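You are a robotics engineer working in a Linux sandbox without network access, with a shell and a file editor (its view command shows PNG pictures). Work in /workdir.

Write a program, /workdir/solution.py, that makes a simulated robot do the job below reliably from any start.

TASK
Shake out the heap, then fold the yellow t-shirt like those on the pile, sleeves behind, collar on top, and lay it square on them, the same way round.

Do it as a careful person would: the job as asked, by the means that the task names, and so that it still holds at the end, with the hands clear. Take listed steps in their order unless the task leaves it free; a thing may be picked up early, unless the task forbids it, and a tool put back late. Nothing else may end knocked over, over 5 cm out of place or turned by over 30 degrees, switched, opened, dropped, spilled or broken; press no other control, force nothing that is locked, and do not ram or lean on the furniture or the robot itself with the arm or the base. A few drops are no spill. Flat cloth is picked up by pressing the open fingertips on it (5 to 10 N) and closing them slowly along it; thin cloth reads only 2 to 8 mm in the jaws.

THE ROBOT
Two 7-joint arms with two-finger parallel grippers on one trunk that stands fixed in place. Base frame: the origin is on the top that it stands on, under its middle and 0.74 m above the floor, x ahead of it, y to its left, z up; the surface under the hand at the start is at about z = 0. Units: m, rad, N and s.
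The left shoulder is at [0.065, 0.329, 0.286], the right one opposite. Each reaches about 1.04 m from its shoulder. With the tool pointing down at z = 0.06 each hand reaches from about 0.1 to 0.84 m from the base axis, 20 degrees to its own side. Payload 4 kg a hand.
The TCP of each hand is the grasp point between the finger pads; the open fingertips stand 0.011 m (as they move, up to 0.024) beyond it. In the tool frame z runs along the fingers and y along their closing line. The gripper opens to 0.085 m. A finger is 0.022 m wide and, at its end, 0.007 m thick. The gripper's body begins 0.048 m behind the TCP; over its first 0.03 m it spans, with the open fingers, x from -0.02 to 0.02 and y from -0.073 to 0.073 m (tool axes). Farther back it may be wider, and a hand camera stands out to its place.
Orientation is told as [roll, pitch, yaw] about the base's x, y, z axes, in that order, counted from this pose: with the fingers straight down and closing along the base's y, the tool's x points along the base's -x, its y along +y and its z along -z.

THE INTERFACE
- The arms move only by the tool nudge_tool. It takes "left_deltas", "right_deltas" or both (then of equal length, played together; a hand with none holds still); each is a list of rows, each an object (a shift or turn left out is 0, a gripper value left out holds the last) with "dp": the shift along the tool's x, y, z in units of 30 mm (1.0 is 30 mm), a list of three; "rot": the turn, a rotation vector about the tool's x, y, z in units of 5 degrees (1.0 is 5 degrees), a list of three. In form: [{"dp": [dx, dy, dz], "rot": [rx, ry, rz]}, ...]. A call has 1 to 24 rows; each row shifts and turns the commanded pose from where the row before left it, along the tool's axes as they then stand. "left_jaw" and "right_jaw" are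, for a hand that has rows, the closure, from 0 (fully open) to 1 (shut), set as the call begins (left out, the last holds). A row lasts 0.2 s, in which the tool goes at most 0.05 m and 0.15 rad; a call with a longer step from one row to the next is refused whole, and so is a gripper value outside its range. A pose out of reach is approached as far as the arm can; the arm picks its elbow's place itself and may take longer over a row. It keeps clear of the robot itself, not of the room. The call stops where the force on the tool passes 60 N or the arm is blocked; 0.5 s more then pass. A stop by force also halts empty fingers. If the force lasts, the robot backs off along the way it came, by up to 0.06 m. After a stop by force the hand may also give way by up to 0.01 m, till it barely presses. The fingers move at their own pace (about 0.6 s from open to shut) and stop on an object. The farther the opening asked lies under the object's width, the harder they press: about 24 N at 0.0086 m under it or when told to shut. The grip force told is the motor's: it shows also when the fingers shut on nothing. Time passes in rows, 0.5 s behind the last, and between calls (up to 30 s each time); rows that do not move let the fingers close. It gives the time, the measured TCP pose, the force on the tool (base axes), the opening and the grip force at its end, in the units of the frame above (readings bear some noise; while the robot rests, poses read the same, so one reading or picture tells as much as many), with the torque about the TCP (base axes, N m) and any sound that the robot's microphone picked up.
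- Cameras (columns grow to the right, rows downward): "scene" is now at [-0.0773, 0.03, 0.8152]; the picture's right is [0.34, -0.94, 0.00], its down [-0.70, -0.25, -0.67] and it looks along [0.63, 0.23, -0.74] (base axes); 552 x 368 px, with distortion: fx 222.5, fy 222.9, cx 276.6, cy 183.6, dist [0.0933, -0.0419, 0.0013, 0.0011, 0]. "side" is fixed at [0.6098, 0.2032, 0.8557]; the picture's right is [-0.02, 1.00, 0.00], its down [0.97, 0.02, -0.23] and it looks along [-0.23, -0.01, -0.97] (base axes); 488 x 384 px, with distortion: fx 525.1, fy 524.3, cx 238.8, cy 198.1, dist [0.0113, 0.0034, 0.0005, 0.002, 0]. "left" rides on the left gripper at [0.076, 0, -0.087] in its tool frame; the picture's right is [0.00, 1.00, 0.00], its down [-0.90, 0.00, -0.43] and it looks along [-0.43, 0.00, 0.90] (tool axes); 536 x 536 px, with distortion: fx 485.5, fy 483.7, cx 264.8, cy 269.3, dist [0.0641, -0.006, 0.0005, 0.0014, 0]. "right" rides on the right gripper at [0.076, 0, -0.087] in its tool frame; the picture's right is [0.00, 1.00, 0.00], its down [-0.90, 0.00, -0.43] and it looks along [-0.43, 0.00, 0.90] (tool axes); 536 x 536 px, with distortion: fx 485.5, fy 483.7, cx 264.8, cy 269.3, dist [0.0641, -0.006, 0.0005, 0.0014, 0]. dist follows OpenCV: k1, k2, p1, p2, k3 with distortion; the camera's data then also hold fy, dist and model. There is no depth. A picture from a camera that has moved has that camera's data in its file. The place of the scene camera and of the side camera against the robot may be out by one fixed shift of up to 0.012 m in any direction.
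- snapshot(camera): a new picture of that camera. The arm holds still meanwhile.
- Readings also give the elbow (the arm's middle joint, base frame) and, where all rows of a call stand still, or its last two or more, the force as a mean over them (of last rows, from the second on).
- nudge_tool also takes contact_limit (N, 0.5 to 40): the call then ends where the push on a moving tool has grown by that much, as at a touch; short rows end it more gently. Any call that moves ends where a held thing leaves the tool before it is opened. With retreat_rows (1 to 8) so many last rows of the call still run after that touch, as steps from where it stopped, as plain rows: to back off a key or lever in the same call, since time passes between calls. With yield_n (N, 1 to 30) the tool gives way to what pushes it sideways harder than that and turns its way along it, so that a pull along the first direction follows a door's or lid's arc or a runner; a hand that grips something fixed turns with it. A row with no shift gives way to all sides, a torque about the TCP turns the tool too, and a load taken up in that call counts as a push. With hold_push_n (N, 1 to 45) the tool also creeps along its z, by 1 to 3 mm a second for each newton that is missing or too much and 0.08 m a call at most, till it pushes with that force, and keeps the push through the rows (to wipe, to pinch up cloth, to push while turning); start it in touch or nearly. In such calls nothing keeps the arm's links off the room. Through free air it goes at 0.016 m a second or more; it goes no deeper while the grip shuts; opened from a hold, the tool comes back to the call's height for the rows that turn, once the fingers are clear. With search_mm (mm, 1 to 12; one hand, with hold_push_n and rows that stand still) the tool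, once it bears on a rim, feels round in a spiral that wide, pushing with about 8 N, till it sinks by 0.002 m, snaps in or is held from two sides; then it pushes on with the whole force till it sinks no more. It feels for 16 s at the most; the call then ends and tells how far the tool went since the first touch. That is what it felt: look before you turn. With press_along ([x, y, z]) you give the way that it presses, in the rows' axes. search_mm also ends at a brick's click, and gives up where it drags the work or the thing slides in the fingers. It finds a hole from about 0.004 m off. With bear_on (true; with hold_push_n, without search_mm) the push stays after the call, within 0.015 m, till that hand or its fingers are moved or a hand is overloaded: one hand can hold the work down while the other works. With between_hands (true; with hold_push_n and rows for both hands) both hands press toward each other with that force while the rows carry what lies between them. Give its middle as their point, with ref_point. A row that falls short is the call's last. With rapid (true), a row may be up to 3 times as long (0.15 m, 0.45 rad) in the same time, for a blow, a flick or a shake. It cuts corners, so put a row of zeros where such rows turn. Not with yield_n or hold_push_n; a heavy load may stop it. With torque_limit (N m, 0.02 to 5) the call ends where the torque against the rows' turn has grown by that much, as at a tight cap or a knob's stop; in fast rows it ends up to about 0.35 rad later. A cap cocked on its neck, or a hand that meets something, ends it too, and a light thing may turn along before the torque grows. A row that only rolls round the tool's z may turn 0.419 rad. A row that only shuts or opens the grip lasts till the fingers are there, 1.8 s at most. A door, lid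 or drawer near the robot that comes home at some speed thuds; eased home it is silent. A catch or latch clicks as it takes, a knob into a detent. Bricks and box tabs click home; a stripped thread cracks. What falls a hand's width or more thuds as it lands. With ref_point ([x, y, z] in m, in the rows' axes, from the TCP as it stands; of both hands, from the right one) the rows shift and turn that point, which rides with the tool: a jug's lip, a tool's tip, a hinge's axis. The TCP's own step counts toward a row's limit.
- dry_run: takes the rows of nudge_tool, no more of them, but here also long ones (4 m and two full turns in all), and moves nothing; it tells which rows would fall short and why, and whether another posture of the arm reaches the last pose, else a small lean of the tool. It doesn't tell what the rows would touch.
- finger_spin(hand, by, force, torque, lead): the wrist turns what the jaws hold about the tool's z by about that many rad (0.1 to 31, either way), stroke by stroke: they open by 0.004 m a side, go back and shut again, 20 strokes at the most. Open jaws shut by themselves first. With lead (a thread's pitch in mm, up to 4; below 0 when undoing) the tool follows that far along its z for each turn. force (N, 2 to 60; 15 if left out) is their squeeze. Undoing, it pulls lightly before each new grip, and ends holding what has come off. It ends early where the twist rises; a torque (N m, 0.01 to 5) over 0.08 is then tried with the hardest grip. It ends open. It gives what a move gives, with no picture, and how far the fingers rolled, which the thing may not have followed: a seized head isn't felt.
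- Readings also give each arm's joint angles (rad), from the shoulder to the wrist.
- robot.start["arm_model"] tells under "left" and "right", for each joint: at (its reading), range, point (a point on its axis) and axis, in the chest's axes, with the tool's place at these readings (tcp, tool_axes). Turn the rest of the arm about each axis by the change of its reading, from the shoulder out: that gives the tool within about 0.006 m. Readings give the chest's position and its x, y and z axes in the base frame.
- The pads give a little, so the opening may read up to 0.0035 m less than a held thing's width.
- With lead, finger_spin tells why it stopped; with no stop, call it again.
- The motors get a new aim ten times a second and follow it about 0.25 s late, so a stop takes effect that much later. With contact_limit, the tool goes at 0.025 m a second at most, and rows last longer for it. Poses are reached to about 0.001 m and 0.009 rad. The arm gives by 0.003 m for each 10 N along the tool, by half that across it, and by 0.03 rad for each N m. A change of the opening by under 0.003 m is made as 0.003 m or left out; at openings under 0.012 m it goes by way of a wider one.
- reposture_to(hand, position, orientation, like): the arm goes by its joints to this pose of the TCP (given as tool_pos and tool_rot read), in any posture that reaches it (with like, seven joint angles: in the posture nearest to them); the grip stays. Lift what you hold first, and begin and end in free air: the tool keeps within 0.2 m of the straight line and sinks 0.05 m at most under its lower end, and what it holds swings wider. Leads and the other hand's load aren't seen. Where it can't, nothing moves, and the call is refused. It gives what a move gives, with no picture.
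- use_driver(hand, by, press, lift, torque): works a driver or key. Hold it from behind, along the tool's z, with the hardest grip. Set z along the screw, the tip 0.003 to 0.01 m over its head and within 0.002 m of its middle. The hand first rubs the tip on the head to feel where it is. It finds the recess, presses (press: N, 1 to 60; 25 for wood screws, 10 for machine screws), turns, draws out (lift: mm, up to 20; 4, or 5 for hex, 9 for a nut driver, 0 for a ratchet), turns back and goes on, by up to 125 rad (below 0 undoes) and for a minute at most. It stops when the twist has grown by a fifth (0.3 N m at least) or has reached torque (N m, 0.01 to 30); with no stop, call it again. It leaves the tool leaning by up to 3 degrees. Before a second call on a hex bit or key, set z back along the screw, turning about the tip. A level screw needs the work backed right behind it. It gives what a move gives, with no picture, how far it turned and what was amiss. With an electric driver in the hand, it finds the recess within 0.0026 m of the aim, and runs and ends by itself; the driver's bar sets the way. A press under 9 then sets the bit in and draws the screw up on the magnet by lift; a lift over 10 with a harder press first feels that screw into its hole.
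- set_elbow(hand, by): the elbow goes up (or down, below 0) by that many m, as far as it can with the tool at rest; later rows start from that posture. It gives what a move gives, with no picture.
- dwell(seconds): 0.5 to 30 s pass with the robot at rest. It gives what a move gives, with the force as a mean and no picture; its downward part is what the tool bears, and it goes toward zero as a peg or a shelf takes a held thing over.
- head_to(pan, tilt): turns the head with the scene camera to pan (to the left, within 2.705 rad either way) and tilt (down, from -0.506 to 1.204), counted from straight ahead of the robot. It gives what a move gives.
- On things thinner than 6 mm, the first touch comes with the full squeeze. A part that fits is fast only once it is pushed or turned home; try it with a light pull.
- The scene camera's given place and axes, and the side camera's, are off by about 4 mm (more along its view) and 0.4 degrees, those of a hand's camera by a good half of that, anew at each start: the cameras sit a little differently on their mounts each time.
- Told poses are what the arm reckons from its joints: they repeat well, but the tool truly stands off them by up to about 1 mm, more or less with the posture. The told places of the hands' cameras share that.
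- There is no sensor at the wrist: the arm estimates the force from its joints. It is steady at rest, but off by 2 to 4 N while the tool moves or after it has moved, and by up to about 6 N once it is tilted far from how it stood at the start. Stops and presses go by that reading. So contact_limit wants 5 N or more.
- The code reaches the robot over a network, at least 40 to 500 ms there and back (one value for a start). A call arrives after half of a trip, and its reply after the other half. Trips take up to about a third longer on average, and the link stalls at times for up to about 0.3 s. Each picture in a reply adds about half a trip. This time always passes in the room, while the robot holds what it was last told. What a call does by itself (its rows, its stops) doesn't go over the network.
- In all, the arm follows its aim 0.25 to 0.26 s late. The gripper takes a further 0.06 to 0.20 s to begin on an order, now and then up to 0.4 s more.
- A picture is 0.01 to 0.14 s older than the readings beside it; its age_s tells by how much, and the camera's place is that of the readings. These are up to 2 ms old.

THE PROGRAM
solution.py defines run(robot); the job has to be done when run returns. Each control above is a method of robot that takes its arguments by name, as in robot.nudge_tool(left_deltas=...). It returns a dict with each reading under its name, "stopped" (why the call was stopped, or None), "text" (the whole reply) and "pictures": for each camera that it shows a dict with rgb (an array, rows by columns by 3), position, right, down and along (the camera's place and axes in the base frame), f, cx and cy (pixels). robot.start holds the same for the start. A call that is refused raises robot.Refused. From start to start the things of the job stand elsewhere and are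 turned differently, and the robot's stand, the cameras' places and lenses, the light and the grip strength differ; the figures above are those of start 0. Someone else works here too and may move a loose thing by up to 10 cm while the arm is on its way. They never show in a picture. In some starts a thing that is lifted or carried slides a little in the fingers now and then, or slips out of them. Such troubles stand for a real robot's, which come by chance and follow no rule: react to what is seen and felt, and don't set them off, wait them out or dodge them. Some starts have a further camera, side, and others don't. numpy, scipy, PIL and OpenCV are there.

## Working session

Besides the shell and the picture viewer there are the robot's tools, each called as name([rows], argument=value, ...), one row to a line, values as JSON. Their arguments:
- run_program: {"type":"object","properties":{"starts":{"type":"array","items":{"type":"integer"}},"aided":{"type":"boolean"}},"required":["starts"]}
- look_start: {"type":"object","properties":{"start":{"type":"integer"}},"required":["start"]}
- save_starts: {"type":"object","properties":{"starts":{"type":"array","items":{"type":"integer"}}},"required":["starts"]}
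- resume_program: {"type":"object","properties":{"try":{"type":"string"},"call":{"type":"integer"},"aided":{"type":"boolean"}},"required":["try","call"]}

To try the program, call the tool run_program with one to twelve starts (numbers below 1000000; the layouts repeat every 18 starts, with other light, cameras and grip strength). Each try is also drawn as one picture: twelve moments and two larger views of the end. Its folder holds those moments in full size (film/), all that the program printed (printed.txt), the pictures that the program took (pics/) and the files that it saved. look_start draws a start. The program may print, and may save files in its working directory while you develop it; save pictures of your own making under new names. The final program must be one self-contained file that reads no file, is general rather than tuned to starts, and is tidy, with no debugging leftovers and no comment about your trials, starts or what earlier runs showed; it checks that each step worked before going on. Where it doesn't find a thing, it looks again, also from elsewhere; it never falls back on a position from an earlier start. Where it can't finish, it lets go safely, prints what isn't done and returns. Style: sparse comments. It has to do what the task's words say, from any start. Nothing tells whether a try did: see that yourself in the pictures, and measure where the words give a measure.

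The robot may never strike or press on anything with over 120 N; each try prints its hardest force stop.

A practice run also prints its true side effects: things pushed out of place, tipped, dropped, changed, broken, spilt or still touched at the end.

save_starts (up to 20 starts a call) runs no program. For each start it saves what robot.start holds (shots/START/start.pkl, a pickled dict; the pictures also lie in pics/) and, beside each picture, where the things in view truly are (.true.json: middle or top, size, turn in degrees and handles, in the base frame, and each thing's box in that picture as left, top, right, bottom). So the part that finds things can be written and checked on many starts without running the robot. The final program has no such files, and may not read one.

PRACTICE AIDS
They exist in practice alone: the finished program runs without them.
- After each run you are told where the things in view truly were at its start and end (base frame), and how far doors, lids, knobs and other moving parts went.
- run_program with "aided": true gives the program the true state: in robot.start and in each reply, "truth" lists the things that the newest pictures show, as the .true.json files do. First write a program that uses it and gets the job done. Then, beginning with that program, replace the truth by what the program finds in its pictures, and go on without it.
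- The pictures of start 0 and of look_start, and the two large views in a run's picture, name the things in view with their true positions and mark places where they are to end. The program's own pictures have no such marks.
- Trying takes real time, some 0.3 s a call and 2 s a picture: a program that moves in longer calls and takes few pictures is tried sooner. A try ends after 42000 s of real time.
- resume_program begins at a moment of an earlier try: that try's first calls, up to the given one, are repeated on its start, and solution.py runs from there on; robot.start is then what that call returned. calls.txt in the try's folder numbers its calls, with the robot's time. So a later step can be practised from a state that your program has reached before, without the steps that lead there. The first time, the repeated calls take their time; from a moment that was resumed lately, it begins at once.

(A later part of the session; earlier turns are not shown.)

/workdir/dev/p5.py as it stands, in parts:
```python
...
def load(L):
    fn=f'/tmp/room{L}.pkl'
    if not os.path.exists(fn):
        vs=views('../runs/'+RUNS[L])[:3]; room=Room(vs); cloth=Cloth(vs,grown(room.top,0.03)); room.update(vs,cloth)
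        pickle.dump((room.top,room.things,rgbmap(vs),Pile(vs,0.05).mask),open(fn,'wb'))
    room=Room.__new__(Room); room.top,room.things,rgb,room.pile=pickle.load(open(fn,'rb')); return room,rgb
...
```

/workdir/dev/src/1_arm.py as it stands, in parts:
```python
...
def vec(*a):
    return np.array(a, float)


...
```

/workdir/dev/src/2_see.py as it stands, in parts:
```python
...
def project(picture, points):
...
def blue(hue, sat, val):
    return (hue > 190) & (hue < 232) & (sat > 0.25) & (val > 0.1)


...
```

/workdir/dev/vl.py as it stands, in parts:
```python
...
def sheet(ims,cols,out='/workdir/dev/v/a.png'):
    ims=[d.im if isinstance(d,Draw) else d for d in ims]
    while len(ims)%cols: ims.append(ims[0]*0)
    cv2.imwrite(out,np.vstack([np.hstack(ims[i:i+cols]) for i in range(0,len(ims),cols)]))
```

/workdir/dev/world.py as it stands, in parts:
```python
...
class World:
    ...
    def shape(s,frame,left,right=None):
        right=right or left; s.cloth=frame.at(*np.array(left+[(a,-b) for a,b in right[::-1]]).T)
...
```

run_program(starts=[380,381,382,384,385,386,387,389,390,393,394,395])

```text
start 380: the program ran to its end; ended at 799 s after 334 calls; force stops 0; side effects: none; picture: runs/019_start380/film.png
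truly, at the start (base frame, m): yellow t-shirt middle [0.588, -0.22, 0.032], its own corners (two of the hem, then the upper outer ends) [[0.577, -0.142, 0.001], [0.591, -0.213, 0.001], [0.495, -0.279, 0.001], [0.66, -0.158, 0.001]], the middle of its top edge [0.574, -0.306, 0.005], 21% lying open; folded blue t-shirt middle [0.296, -0.019, 0.041], turned 156.0 degrees; folded red t-shirt middle [0.295, -0.017, 0.02], turned 154.0 degrees; washing board middle [0.293, -0.019, 0.005], turned 155.0 degrees
truly, at the end (base frame, m): yellow t-shirt middle [0.313, -0.022, 0.065], its own corners (two of the hem, then the upper outer ends) [[0.296, -0.1, 0.069], [0.238, -0.057, 0.069], [0.258, 0.023, 0.066], [0.319, -0.069, 0.056]], the middle of its top edge [0.252, -0.109, 0.053], 27% lying open

start 381: the program ran to its end; ended at 308 s after 133 calls; force stops 0; side effects: none; picture: runs/019_start381/film.png
truly, at the start (base frame, m): yellow t-shirt middle [0.502, 0.165, 0.032], its own corners (two of the hem, then the upper outer ends) [[0.423, 0.171, 0.001], [0.496, 0.169, 0.001], [0.537, 0.06, 0.001], [0.459, 0.249, 0.001]], the middle of its top edge [0.582, 0.13, 0.005], 20% lying open; folded blue t-shirt middle [0.254, -0.148, 0.041], turned -88.0 degrees; folded red t-shirt middle [0.257, -0.151, 0.02], turned -89.0 degrees; washing board middle [0.254, -0.15, 0.005], turned -89.0 degrees; purple towel middle [0.498, 0.424, 0.016], its own corners [[0.43, 0.297, 0.001], [0.593, 0.319, 0.012], [0.553, 0.526, 0.001], [0.409, 0.528, 0.001]], 29% lying open
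truly, at the end (base frame, m): yellow t-shirt middle [0.244, -0.149, 0.064], its own corners (two of the hem, then the upper outer ends) [[0.339, -0.079, 0.054], [0.321, -0.191, 0.063], [0.283, -0.212, 0.066], [0.272, -0.126, 0.06]], the middle of its top edge [0.339, -0.169, 0.053], 28% lying open; purple towel middle [0.497, 0.423, 0.016], its own corners [[0.403, 0.288, 0.001], [0.593, 0.319, 0.012], [0.553, 0.526, 0.001], [0.409, 0.528, 0.001]], 30% lying open

start 382: the program ran to its end; ended at 249 s after 122 calls; force stops 0; side effects: none; picture: runs/019_start382/film.png
truly, at the start (base frame, m): yellow t-shirt middle [0.593, 0.155, 0.032], its own corners (two of the hem, then the upper outer ends) [[0.515, 0.143, 0.001], [0.586, 0.158, 0.001], [0.652, 0.062, 0.001], [0.53, 0.226, 0.001]], the middle of its top edge [0.679, 0.141, 0.005], 21% lying open; folded blue t-shirt middle [0.332, -0.181, 0.041], turned -64.0 degrees; purple towel middle [0.598, 0.423, 0.016], its own corners [[0.53, 0.297, 0.001], [0.693, 0.319, 0.012], [0.653, 0.526, 0.001], [0.509, 0.528, 0.001]], 29% lying open; folded red t-shirt middle [0.335, -0.188, 0.02], turned -66.0 degrees; washing board middle [0.333, -0.183, 0.005], turned -65.0 degrees
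truly, at the end (base frame, m): yellow t-shirt middle [0.32, -0.185, 0.065], its own corners (two of the hem, then the upper outer ends) [[0.374, -0.122, 0.066], [0.39, -0.165, 0.066], [0.34, -0.2, 0.068], [0.329, -0.133, 0.066]], the middle of its top edge [0.417, -0.145, 0.053], 28% lying open; purple towel middle [0.598, 0.423, 0.016], its own corners [[0.52, 0.291, 0.001], [0.693, 0.319, 0.012], [0.653, 0.526, 0.001], [0.509, 0.528, 0.001]], 29% lying open; folded blue t-shirt middle [0.332, -0.181, 0.041], turned -64.0 degrees; folded red t-shirt middle [0.335, -0.188, 0.02], turned -66.0 degrees; washing board middle [0.333, -0.183, 0.005], turned -65.0 degrees

start 384: the program ran to its end; ended at 249 s after 121 calls; force stops 0; side effects: none; picture: runs/019_start384/film.png
truly, at the start (base frame, m): yellow t-shirt middle [0.563, 0.059, 0.032], its own corners (two of the hem, then the upper outer ends) [[0.484, 0.054, 0.001], [0.556, 0.063, 0.001], [0.613, -0.039, 0.001], [0.507, 0.136, 0.001]], the middle of its top edge [0.647, 0.037, 0.005], 21% lying open; folded blue t-shirt middle [0.333, -0.216, 0.041], turned -77.0 degrees; folded red t-shirt middle [0.337, -0.214, 0.02], turned -79.0 degrees; washing board middle [0.334, -0.218, 0.005], turned -78.0 degrees
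truly, at the end (base frame, m): yellow t-shirt middle [0.323, -0.22, 0.064], its own corners (two of the hem, then the upper outer ends) [[0.398, -0.158, 0.061], [0.411, -0.238, 0.061], [0.342, -0.273, 0.06], [0.317, -0.148, 0.061]], the middle of its top edge [0.434, -0.195, 0.053], 29% lying open; folded blue t-shirt middle [0.333, -0.216, 0.041], turned -77.0 degrees; folded red t-shirt middle [0.337, -0.214, 0.02], turned -79.0 degrees; purple towel middle [0.597, 0.323, 0.015], its own corners [[0.512, 0.186, 0.001], [0.693, 0.219, 0.012], [0.653, 0.426, 0.001], [0.509, 0.428, 0.001]], 30% lying open; washing board middle [0.334, -0.218, 0.005], turned -78.0 degrees
truly, parts that move: noodle machine crank turns from 0 (shut) to 360 (open) degrees: 0 at the start, 0 to 0 on the way, 0 at the end

start 385: the program ran to its end; ended at 270 s after 126 calls; force stops 0; side effects: none; picture: runs/019_start385/film.png
truly, at the start (base frame, m): yellow t-shirt middle [0.522, 0.073, 0.032], its own corners (two of the hem, then the upper outer ends) [[0.444, 0.058, 0.001], [0.515, 0.075, 0.001], [0.584, -0.019, 0.001], [0.457, 0.142, 0.001]], the middle of its top edge [0.608, 0.061, 0.005], 21% lying open; folded blue t-shirt middle [0.271, -0.215, 0.041], turned -80.0 degrees; folded red t-shirt middle [0.275, -0.214, 0.02], turned -81.0 degrees; washing board middle [0.272, -0.218, 0.005], turned -80.0 degrees; purple towel middle [0.548, 0.324, 0.016], its own corners [[0.48, 0.197, 0.001], [0.643, 0.219, 0.012], [0.603, 0.426, 0.001], [0.459, 0.428, 0.001]], 29% lying open
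truly, at the end (base frame, m): yellow t-shirt middle [0.261, -0.218, 0.064], its own corners (two of the hem, then the upper outer ends) [[0.336, -0.161, 0.064], [0.339, -0.262, 0.058], [0.277, -0.268, 0.068], [0.275, -0.163, 0.062]], the middle of its top edge [0.371, -0.206, 0.053], 29% lying open; noodle machine crank middle [0.374, 0.844, 0.187], turned to 0.0 degrees (shut 0.0, open 360.0); purple towel middle [0.547, 0.323, 0.015], its own corners [[0.468, 0.192, 0.001], [0.643, 0.219, 0.012], [0.603, 0.426, 0.001], [0.459, 0.428, 0.001]], 30% lying open; folded blue t-shirt middle [0.271, -0.215, 0.041], turned -80.0 degrees; folded red t-shirt middle [0.275, -0.214, 0.02], turned -81.0 degrees; washing board middle [0.272, -0.218, 0.005], turned -80.0 degrees
truly, parts that move: noodle machine crank turns from 0 (shut) to 360 (open) degrees: 0 at the start, 0 to 0 on the way, 0 at the end

start 386: the program ran to its end; ended at 319 s after 124 calls; force stops 0; side effects: none; picture: runs/019_start386/film.png
truly, at the start (base frame, m): yellow t-shirt middle [0.568, -0.01, 0.032], its own corners (two of the hem, then the upper outer ends) [[0.489, -0.001, 0.001], [0.561, -0.006, 0.001], [0.599, -0.116, 0.001], [0.526, 0.075, 0.001]], the middle of its top edge [0.646, -0.047, 0.005], 21% lying open; folded blue t-shirt middle [0.35, -0.243, 0.041], turned -68.0 degrees; folded red t-shirt middle [0.354, -0.248, 0.02], turned -69.0 degrees; washing board middle [0.352, -0.245, 0.005], turned -68.0 degrees; purple towel middle [0.598, 0.273, 0.016], its own corners [[0.53, 0.147, 0.001], [0.693, 0.169, 0.012], [0.653, 0.376, 0.001], [0.509, 0.378, 0.001]], 29% lying open
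truly, at the end (base frame, m): yellow t-shirt middle [0.345, -0.245, 0.065], its own corners (two of the hem, then the upper outer ends) [[0.394, -0.144, 0.069], [0.429, -0.237, 0.065], [0.372, -0.293, 0.06], [0.321, -0.187, 0.061]], the middle of its top edge [0.436, -0.19, 0.053], 27% lying open; noodle machine crank middle [0.424, 0.794, 0.187], turned to 0.0 degrees (shut 0.0, open 360.0); folded blue t-shirt middle [0.35, -0.243, 0.041], turned -68.0 degrees; folded red t-shirt middle [0.354, -0.248, 0.02], turned -69.0 degrees; washing board middle [0.352, -0.245, 0.005], turned -68.0 degrees; purple towel middle [0.598, 0.273, 0.016], its own corners [[0.519, 0.14, 0.001], [0.693, 0.169, 0.012], [0.653, 0.376, 0.001], [0.509, 0.378, 0.001]], 29% lying open
truly, parts that move: noodle machine crank turns from 0 (shut) to 360 (open) degrees: 0 at the start, 0 to 0 on the way, 0 at the end

start 387: the program ran to its end; ended at 88 s after 58 calls; force stops 0; side effects: none; picture: runs/019_start387/film.png
truly, at the start (base frame, m): yellow t-shirt middle [0.51, 0.068, 0.032], its own corners (two of the hem, then the upper outer ends) [[0.431, 0.067, 0.001], [0.504, 0.072, 0.001], [0.555, -0.033, 0.001], [0.459, 0.147, 0.001]], the middle of its top edge [0.593, 0.041, 0.005], 21% lying open; purple towel middle [0.548, 0.323, 0.016], its own corners [[0.48, 0.197, 0.001], [0.643, 0.219, 0.012], [0.603, 0.426, 0.001], [0.459, 0.428, 0.001]], 29% lying open; folded blue t-shirt middle [0.284, -0.182, 0.041], turned -107.0 degrees; folded red t-shirt middle [0.283, -0.188, 0.02], turned -108.0 degrees; washing board middle [0.283, -0.184, 0.005], turned -108.0 degrees
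truly, at the end (base frame, m): yellow t-shirt middle [0.51, 0.068, 0.032], its own corners (two of the hem, then the upper outer ends) [[0.431, 0.067, 0.001], [0.504, 0.072, 0.001], [0.555, -0.033, 0.001], [0.459, 0.147, 0.001]], the middle of its top edge [0.593, 0.041, 0.005], 21% lying open; noodle machine crank middle [0.374, 0.844, 0.187], turned to 0.0 degrees (shut 0.0, open 360.0); purple towel middle [0.548, 0.323, 0.016], its own corners [[0.48, 0.197, 0.001], [0.643, 0.219, 0.012], [0.603, 0.426, 0.001], [0.459, 0.428, 0.001]], 29% lying open; folded blue t-shirt middle [0.284, -0.182, 0.041], turned -107.0 degrees; folded red t-shirt middle [0.283, -0.188, 0.02], turned -108.0 degrees; washing board middle [0.283, -0.184, 0.005], turned -108.0 degrees
truly, parts that move: noodle machine crank turns from 0 (shut) to 360 (open) degrees: 0 at the start, 0 to 0 on the way, 0 at the end
The yellow t-shirt is not found, not shaken out, not folded, not laid neatly on the pile: the pile is not in sight.

start 389: the program ran to its end; ended at 246 s after 125 calls; force stops 0; side effects: none; picture: runs/019_start389/film.png
truly, at the start (base frame, m): yellow t-shirt middle [0.542, 0.046, 0.032], its own corners (two of the hem, then the upper outer ends) [[0.47, 0.012, 0.001], [0.535, 0.046, 0.001], [0.625, -0.028, 0.001], [0.463, 0.097, 0.001]], the middle of its top edge [0.629, 0.055, 0.005], 20% lying open; folded blue t-shirt middle [0.333, -0.255, 0.041], turned -88.0 degrees; folded red t-shirt middle [0.337, -0.258, 0.02], turned -89.0 degrees; washing board middle [0.333, -0.257, 0.005], turned -88.0 degrees; purple towel middle [0.598, 0.323, 0.016], its own corners [[0.53, 0.197, 0.001], [0.693, 0.219, 0.012], [0.653, 0.426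, 0.001], [0.509, 0.428, 0.001]], 29% lying open
truly, at the end (base frame, m): yellow t-shirt middle [0.334, -0.25, 0.065], its own corners (two of the hem, then the upper outer ends) [[0.402, -0.214, 0.062], [0.402, -0.289, 0.063], [0.358, -0.304, 0.062], [0.364, -0.208, 0.071]], the middle of its top edge [0.431, -0.284, 0.053], 28% lying open; folded blue t-shirt middle [0.333, -0.255, 0.041], turned -88.0 degrees; folded red t-shirt middle [0.337, -0.258, 0.02], turned -89.0 degrees; washing board middle [0.333, -0.257, 0.005], turned -88.0 degrees; purple towel middle [0.597, 0.323, 0.015], its own corners [[0.485, 0.189, 0.001], [0.693, 0.219, 0.012], [0.653, 0.426, 0.001], [0.509, 0.428, 0.001]], 30% lying open
truly, parts that move: noodle machine crank turns from 0 (shut) to 360 (open) degrees: 0 at the start, 0 to 0 on the way, 0 at the end

start 390: the program ran to its end; ended at 762 s after 326 calls; force stops 0; side effects: none; picture: runs/019_start390/film.png
truly, at the start (base frame, m): yellow t-shirt middle [0.619, 0.149, 0.032], its own corners (two of the hem, then the upper outer ends) [[0.54, 0.149, 0.001], [0.613, 0.153, 0.001], [0.664, 0.048, 0.001], [0.568, 0.229, 0.001]], the middle of its top edge [0.702, 0.122, 0.005], 21% lying open; folded blue t-shirt middle [0.325, -0.081, 0.041], turned -109.0 degrees; folded red t-shirt middle [0.324, -0.085, 0.02], turned -111.0 degrees; purple towel middle [0.598, 0.424, 0.016], its own corners [[0.53, 0.297, 0.001], [0.693, 0.319, 0.012], [0.653, 0.526, 0.001], [0.509, 0.528, 0.001]], 29% lying open; washing board middle [0.325, -0.083, 0.005], turned -110.0 degrees
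truly, at the end (base frame, m): yellow t-shirt middle [0.175, 0.299, 0.011], its own corners (two of the hem, then the upper outer ends) [[0.341, 0.131, 0.005], [0.104, 0.101, 0.005], [0.236, 0.409, 0.002], [0.196, 0.204, 0.01]], the middle of its top edge [0.185, 0.455, 0.011], 38% lying open; purple towel middle [0.598, 0.421, 0.015], its own corners [[0.576, 0.28, 0.001], [0.695, 0.32, 0.011], [0.653, 0.526, 0.001], [0.508, 0.529, 0.001]], 31% lying open
The yellow t-shirt is not shaken out, not folded, not laid neatly on the pile: the shirt would not lie flat.

start 393: the program ran to its end; ended at 246 s after 121 calls; force stops 0; side effects: none; picture: runs/019_start393/film.png
truly, at the start (base frame, m): yellow t-shirt middle [0.576, 0.07, 0.032], its own corners (two of the hem, then the upper outer ends) [[0.498, 0.061, 0.001], [0.569, 0.073, 0.001], [0.631, -0.025, 0.001], [0.517, 0.144, 0.001]], the middle of its top edge [0.662, 0.052, 0.005], 21% lying open; folded blue t-shirt middle [0.37, -0.275, 0.041], turned -65.0 degrees; folded red t-shirt middle [0.373, -0.282, 0.02], turned -66.0 degrees; purple towel middle [0.598, 0.323, 0.016], its own corners [[0.53, 0.197, 0.001], [0.693, 0.219, 0.012], [0.653, 0.426, 0.001], [0.509, 0.428, 0.001]], 29% lying open; washing board middle [0.371, -0.277, 0.005], turned -66.0 degrees
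truly, at the end (base frame, m): yellow t-shirt middle [0.367, -0.28, 0.063], its own corners (two of the hem, then the upper outer ends) [[0.409, -0.186, 0.06], [0.46, -0.28, 0.061], [0.429, -0.302, 0.061], [0.364, -0.264, 0.056]], the middle of its top edge [0.466, -0.234, 0.053], 31% lying open; folded blue t-shirt middle [0.37, -0.275, 0.041], turned -65.0 degrees; folded red t-shirt middle [0.373, -0.282, 0.02], turned -66.0 degrees; washing board middle [0.371, -0.277, 0.005], turned -66.0 degrees; purple towel middle [0.598, 0.323, 0.016], its own corners [[0.53, 0.197, 0.001], [0.693, 0.219, 0.012], [0.653, 0.426, 0.001], [0.509, 0.428, 0.001]], 29% lying open
truly, parts that move: noodle machine crank turns from 0 (shut) to 360 (open) degrees: 0 at the start, 0 to 0 on the way, 0 at the end

start 394: the program ran to its end; ended at 782 s after 342 calls; force stops 0; side effects: ws tee is still touched; picture: runs/019_start394/film.png
truly, at the start (base frame, m): yellow t-shirt middle [0.616, -0.087, 0.032], its own corners (two of the hem, then the upper outer ends) [[0.537, -0.095, 0.001], [0.609, -0.084, 0.001], [0.669, -0.183, 0.001], [0.557, -0.012, 0.001]], the middle of its top edge [0.7, -0.106, 0.005], 20% lying open; folded blue t-shirt middle [0.362, -0.233, 0.041], turned -109.0 degrees; folded red t-shirt middle [0.361, -0.238, 0.02], turned -110.0 degrees; washing board middle [0.362, -0.235, 0.005], turned -109.0 degrees; purple towel middle [0.598, 0.273, 0.016], its own corners [[0.53, 0.147, 0.001], [0.693, 0.169, 0.012], [0.653, 0.376, 0.001], [0.509, 0.378, 0.001]], 29% lying open
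truly, at the end (base frame, m): yellow t-shirt middle [0.181, 0.197, 0.018], its own corners (two of the hem, then the upper outer ends) [[0.239, -0.006, 0.025], [0.198, 0.008, 0.017], [0.181, 0.27, 0.002], [0.18, 0.254, 0.001]], the middle of its top edge [0.116, 0.398, 0.024], 31% lying open; noodle machine crank middle [0.424, 0.794, 0.187], turned to 0.0 degrees (shut 0.0, open 360.0); folded blue t-shirt middle [0.364, -0.238, 0.041], turned -109.0 degrees; folded red t-shirt middle [0.361, -0.238, 0.02], turned -110.0 degrees; washing board middle [0.362, -0.235, 0.005], turned -109.0 degrees; purple towel middle [0.598, 0.267, 0.014], its own corners [[0.54, 0.08, 0.001], [0.706, 0.174, 0.01], [0.653, 0.376, 0.001], [0.507, 0.379, 0.001]], 35% lying open
truly, parts that move: noodle machine crank turns from 0 (shut) to 360 (open) degrees: 0 at the start, 0 to 0 on the way, 0 at the end
The yellow t-shirt is not shaken out, not folded, not laid neatly on the pile: a pose is out of reach.

start 395: the program ran to its end; ended at 322 s after 148 calls; force stops 0; side effects: none; picture: runs/019_start395/film.png
truly, at the start (base frame, m): yellow t-shirt middle [0.545, -0.063, 0.032], its own corners (two of the hem, then the upper outer ends) [[0.468, -0.081, 0.001], [0.538, -0.061, 0.001], [0.61, -0.153, 0.001], [0.479, 0.004, 0.001]], the middle of its top edge [0.632, -0.073, 0.005], 20% lying open; folded blue t-shirt middle [0.363, -0.31, 0.041], turned -112.0 degrees; purple towel middle [0.598, 0.223, 0.016], its own corners [[0.53, 0.097, 0.001], [0.693, 0.119, 0.012], [0.653, 0.326, 0.001], [0.509, 0.328, 0.001]], 29% lying open; folded red t-shirt middle [0.361, -0.312, 0.02], turned -113.0 degrees; washing board middle [0.362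, -0.312, 0.005], turned -113.0 degrees
truly, at the end (base frame, m): yellow t-shirt middle [0.358, -0.303, 0.064], its own corners (two of the hem, then the upper outer ends) [[0.447, -0.309, 0.061], [0.412, -0.358, 0.064], [0.351, -0.332, 0.062], [0.414, -0.254, 0.062]], the middle of its top edge [0.452, -0.357, 0.053], 29% lying open; noodle machine crank middle [0.424, 0.744, 0.187], turned to 0.0 degrees (shut 0.0, open 360.0); folded blue t-shirt middle [0.363, -0.31, 0.041], turned -112.0 degrees; folded red t-shirt middle [0.361, -0.312, 0.02], turned -113.0 degrees; washing board middle [0.362, -0.312, 0.005], turned -113.0 degrees; purple towel middle [0.598, 0.223, 0.016], its own corners [[0.524, 0.092, 0.001], [0.693, 0.119, 0.012], [0.653, 0.326, 0.001], [0.509, 0.328, 0.001]], 29% lying open
truly, parts that move: noodle machine crank turns from 0 (shut) to 360 (open) degrees: 0 at the start, 0 to 0 on the way, 0 at the end
```

```bash
cd /workdir/dev; md5sum ../solution.py; mkdir -p old/src019; cp src/*.py old/src019/; ls ../runs/019_start387/pics; cat ../runs/019_start387/calls.txt | head -20
```

```text
587b27501e4ba9ce8069a4b848143e8c  ../solution.py
000_left.json
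000_left.png
000_right.json
000_right.png
000_scene.json
000_scene.png
000_side.json
000_side.png
002_left.json
002_left.png
003_right.json
003_right.png
005_scene.json
005_scene.png
007_left.json
007_left.png
008_right.json
008_right.png
009_scene.json
009_scene.png
013_left.json
013_left.png
014_right.json
014_right.png
015_scene.json
015_scene.png
017_left.json
017_left.png
018_right.json
018_right.png
020_scene.json
020_scene.png
024_left.json
024_left.png
025_right.json
025_right.png
026_scene.json
026_scene.png
030_left.json
030_left.png
031_right.json
031_right.png
032_scene.json
032_scene.png
034_left.json
034_left.png
035_right.json
035_right.png
036_scene.json
036_scene.png
040_left.json
040_left.png
041_right.json
041_right.png
042_scene.json
042_scene.png
047_left.json
047_left.png
048_right.json
048_right.png
049_scene.json
049_scene.png
051_left.json
051_left.png
052_right.json
052_right.png
053_scene.json
053_scene.png
058_left.json
058_left.png
059_right.json
059_right.png
060_scene.json
060_scene.png
064_left.json
064_left.png
065_right.json
065_right.png
066_scene.json
066_scene.png
1 4.8 s nudge_tool
2 5.0 s snapshot
3 5.2 s snapshot
4 5.5 s snapshot
5 8.0 s nudge_tool
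6 8.2 s snapshot
7 8.5 s snapshot
8 8.7 s snapshot
9 13.1 s nudge_tool
10 15.9 s reposture_to
11 16.1 s snapshot
12 16.4 s snapshot
13 16.6 s snapshot
14 21.2 s nudge_tool
15 21.4 s snapshot
16 21.7 s snapshot
17 22.0 s snapshot
18 24.9 s nudge_tool
19 28.6 s reposture_to
20 28.8 s snapshot
```

View /workdir/runs/019_start387/film.png

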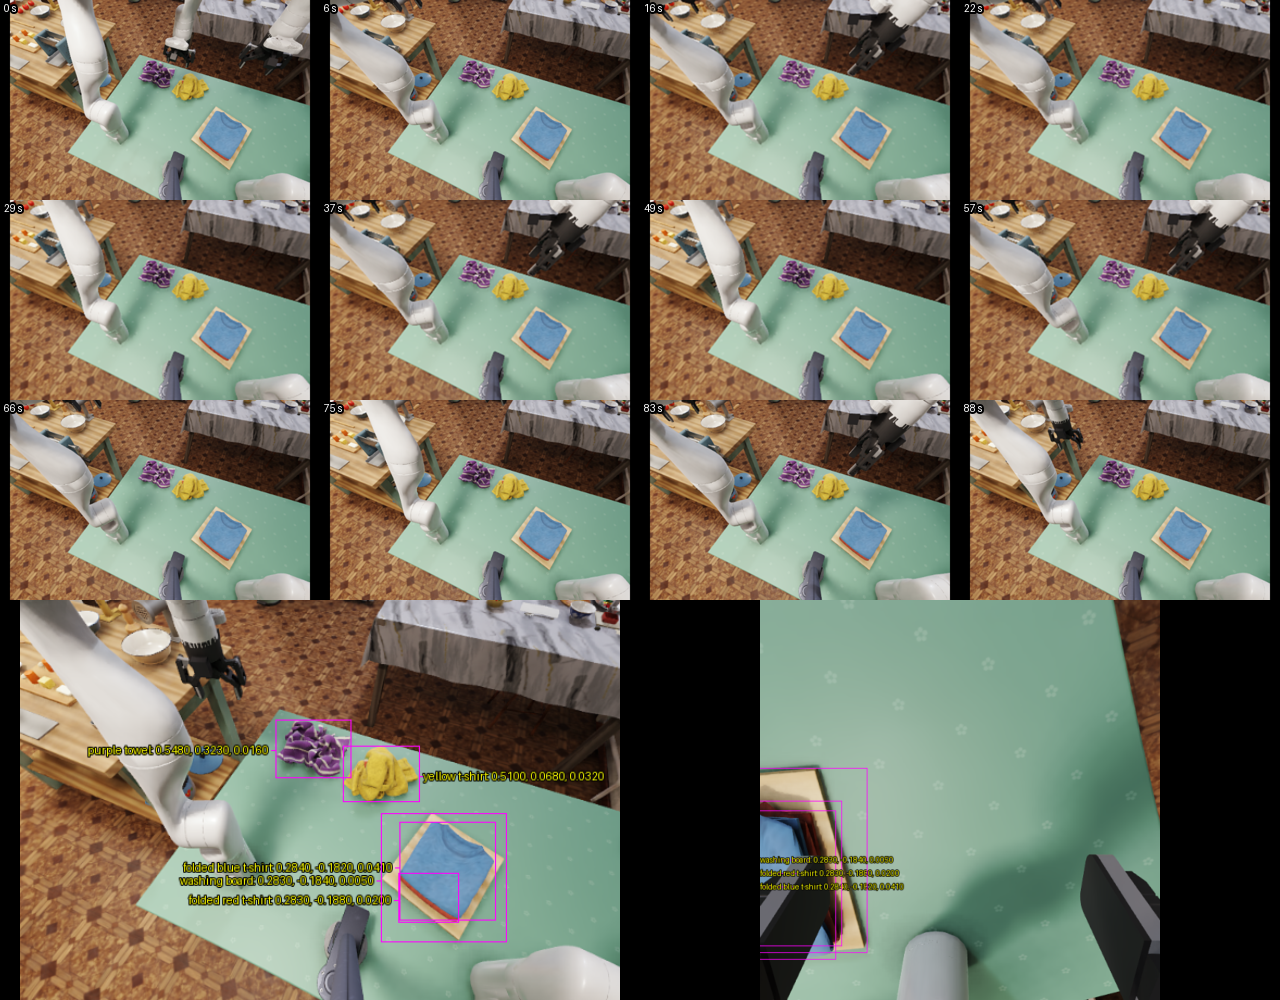

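```bash
cd /workdir/dev; cat > p387.py <<'EOF'
from fe import *
run='../runs/019_start387'
fs=['002_left','003_right','005_scene','007_left','008_right','009_scene','013_left','014_right']
ims=[]
for f in fs:
    p=load(f'{run}/pics/{f}.png'); rgb=p['rgb']; h,s,v=cv2.split(cv2.cvtColor(cv2.GaussianBlur(rgb,(0,0),0.7).astype(np.float32)/255,cv2.COLOR_RGB2HSV))
    u,w=project(p,vec(0.284,-0.182,0.05))[0].astype(int)
    if 0<u<rgb.shape[1] and 0<w<rgb.shape[0]: print(f,'pile hsv',[round(float(np.median(c[max(w-15,0):w+15,max(u-15,0):u+15])),2) for c in (h,s,v)])
    im=rgb[...,::-1].copy(); m=blue(h,s,v); im2=im.copy(); im2[m]=(255,0,255)
    ims+= [cv2.resize(im,(300,300)),cv2.resize(im2,(300,300))]
sheet(ims,4)
EOF
python3 p387.py
```

```text
003_right pile hsv [204.0, 0.25, 0.69]
005_scene pile hsv [208.05, 0.43, 0.72]
009_scene pile hsv [208.05, 0.43, 0.71]
014_right pile hsv [203.75, 0.25, 0.66]
```

View /workdir/dev/v/a.png

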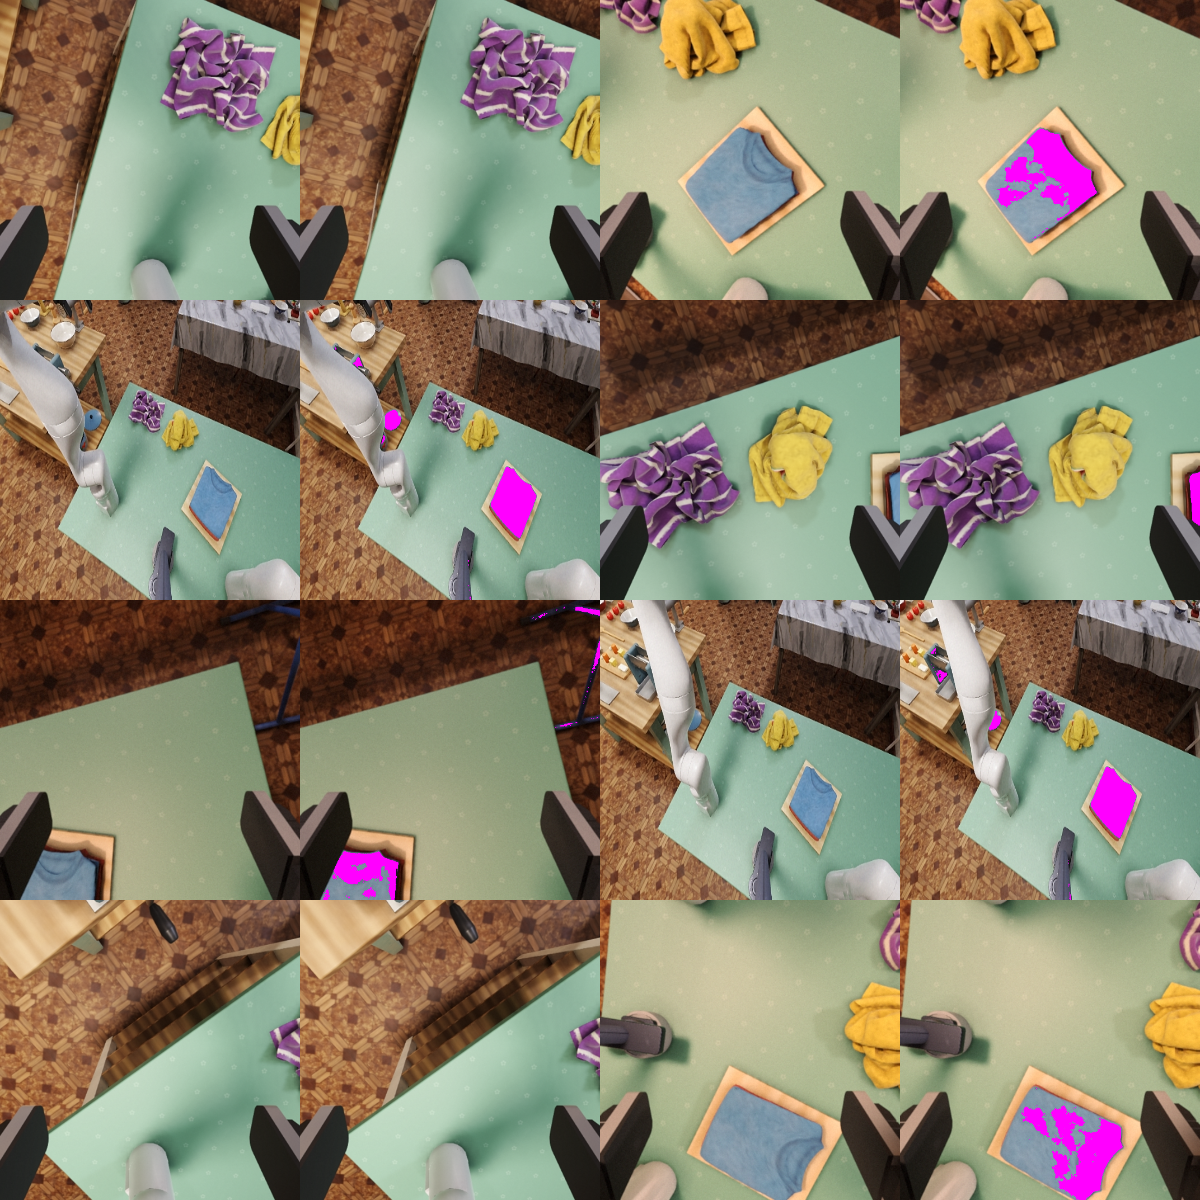

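```bash
cd /workdir/dev; cat fs.py | head -30; PX=260 python3 fe.py 019 380 381 382 384 385 386; cp v/a.png v/b.png; PX=260 python3 fe.py 019 389 393 395; python3 chk.py 019
```

```text
# all looks of log-less runs: python3 fs.py RUN start[:first] ...
from fe import *
px=int(os.environ.get('PX',180)); ims=[]; cols=int(os.environ.get('COLS',8))
for a in sys.argv[2:]:
    S,_,k=a.partition(':'); T=truepile(S); row=[]
    for L in pairs(f'../runs/{sys.argv[1]}_start{S}')[int(k or 0):]:
        m=blob(vote(L,yellow,0.005)[0]>0.5); A=area(m); c=GRID[m].mean(0) if m.any() else T.middle
        half=0.3 if A>0.1 else 0.26 if A>0.06 else 0.17; z=0.065 if norm(c-T.middle)<0.07 else 0.008
        d=Draw(rgbmap(L,z),c,half,(px+.5)*CELL/2/half); d.text(f'{S} #{L[0].n}'); row.append(d.im[:px,:px])
    ims+=row+[row[0]*0]*(-len(row)%cols)
sheet(ims,cols)
380 size 227 x 203 (pile seen 219 x 179) fill 0.86 turn -6.1 crease 0.3 corners vs seen pile [[10, 12], [-2, 11], [9, -2], [-3, 26]] worst vs true 31
381 size 217 x 207 (pile seen 220 x 186) fill 0.91 turn -3.7 crease 0.0 corners vs seen pile [[-2, 7], [-8, 14], [5, 8], [-1, 13]] worst vs true 18
382 size 223 x 201 (pile seen 222 x 188) fill 0.89 turn +3.2 crease 1.4 corners vs seen pile [[-5, 14], [4, -1], [-3, 9], [6, 4]] worst vs true 14
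384 size 228 x 199 (pile seen 217 x 188) fill 0.92 turn +2.8 crease 0.8 corners vs seen pile [[4, 8], [10, 2], [1, 9], [7, 2]] worst vs true 11
385 size 223 x 197 (pile seen 225 x 185) fill 0.91 turn +1.2 crease 0.0 corners vs seen pile [[-3, 8], [-2, 4], [1, 5], [1, 7]] worst vs true 7
386 size 217 x 195 (pile seen 215 x 186) fill 0.91 turn +1.2 crease 0.0 corners vs seen pile [[2, 4], [2, 5], [0, 5], [0, 4]] worst vs true 9
389 size 222 x 195 (pile seen 220 x 186) fill 0.90 turn -8.9 crease 0.4 corners vs seen pile [[21, -8], [-2, 15], [3, -11], [-21, 19]] worst vs true 34
393 size 225 x 208 (pile seen 224 x 186) fill 0.93 turn +5.1 crease 0.0 corners vs seen pile [[-3, 16], [14, 5], [-13, 23], [4, -2]] worst vs true 22
395 size 228 x 198 (pile seen 215 x 183) fill 0.90 turn -4.4 crease 0.6 corners vs seen pile [[17, 1], [1, 13], [11, -5], [-5, 19]] worst vs true 15
380 fills True [('135', 'z0.23', 0.0, 0.0, ''), ('167', 'z0.19', 71.4, 83.4, 'DROP'), ('362', 'z0.13', 0.0, 0.0, ''), ('366', 'z0.24', 0.0, 0.0, '')]
381 fills True [('143', 'z0.13', 0.0, 0.0, ''), ('147', 'z0.24', 0.0, 0.0, '')]
382 fills True [('133', 'z0.13', 0.0, 0.0, ''), ('136', 'z0.24', 0.0, 0.0, '')]
384 fills True [('133', 'z0.13', 0.0, 0.0, ''), ('136', 'z0.25', 0.0, 0.0, '')]
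385 fills True [('136', 'z0.13', 3.4, 0.0, ''), ('140', 'z0.25', 3.0, 0.0, '')]
386 fills True [('137', 'z0.14', 0.4, 0.5, ''), ('141', 'z0.25', 0.0, 0.0, '')]
387 fills IndexError('list index out of range') []
389 fills True [('135', 'z0.13', 3.5, 0.0, ''), ('139', 'z0.25', 7.9, 0.0, '')]
390 fills IndexError('list index out of range') [('074', 'z0.13', 181.5, 130.7, 'DROP'), ('086', 'z0.13', 187.0, 130.6, 'DROP'), ('099', 'z0.13', 198.3, 126.6, 'DROP'), ('112', 'z0.13', 196.9, 125.6, 'DROP'), ('123', 'z0.13', 197.2, 127.9, 'DROP'), ('135', 'z0.13', 172.1, 131.4, 'DROP'), ('153', 'z0.13', 171.6, 131.4, 'DROP'), ('300', 'z0.24', 0.6, 0.0, ''), ('325', 'z0.19', 0.0, 0.0, '')]
393 fills True [('131', 'z0.13', 0.4, 0.0, ''), ('134', 'z0.24', 1.8, 0.0, '')]
394 fills IndexError('list index out of range') [('136', 'z0.23', 0.0, 0.0, ''), ('164', 'z0.19', 0.0, 0.0, ''), ('259', 'z0.14', 0.0, 0.0, '')]
395 fills True [('165', 'z0.24', 0.0, 0.0, '')]
```

View /workdir/dev/v/b.png

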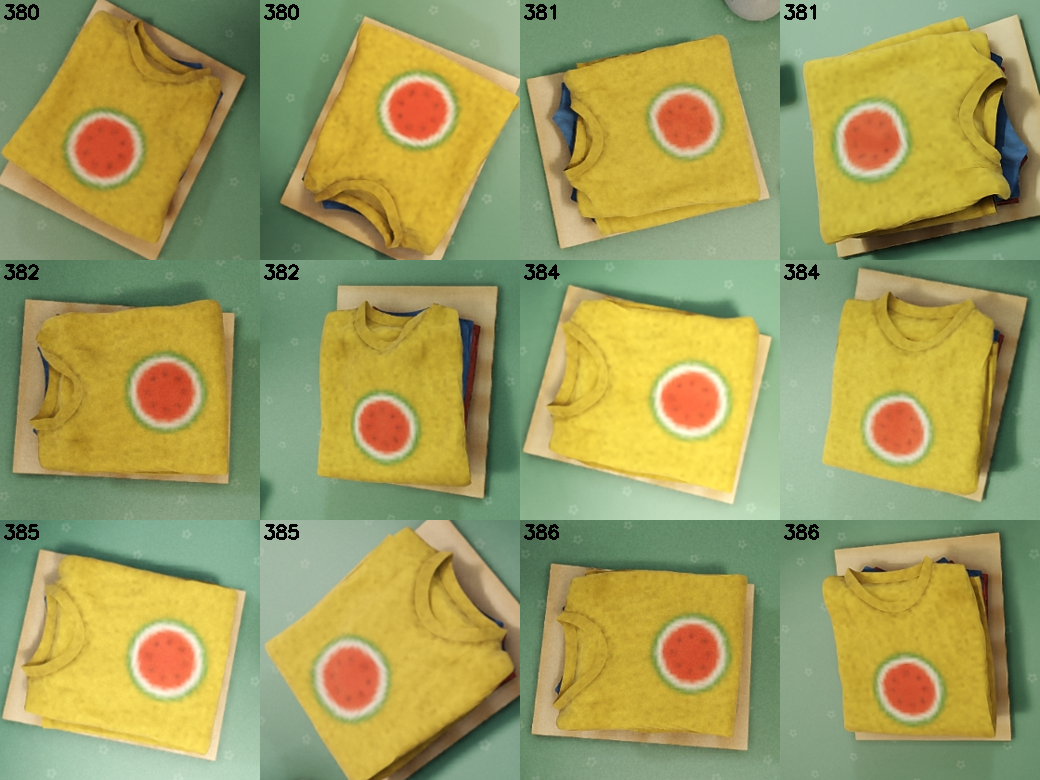

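View /workdir/dev/v/a.png

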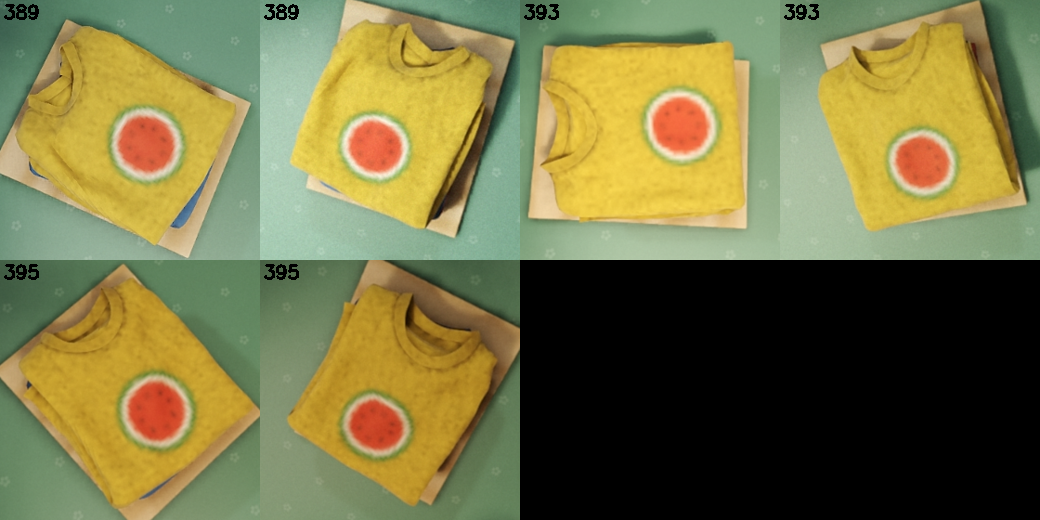

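```bash
cd /workdir/dev; PX=170 python3 fs.py 019 380; cp v/a.png v/b.png; PX=170 python3 fs.py 019 390; cp v/a.png v/c.png; PX=170 python3 fs.py 019 394
```

```text
(no output)
```

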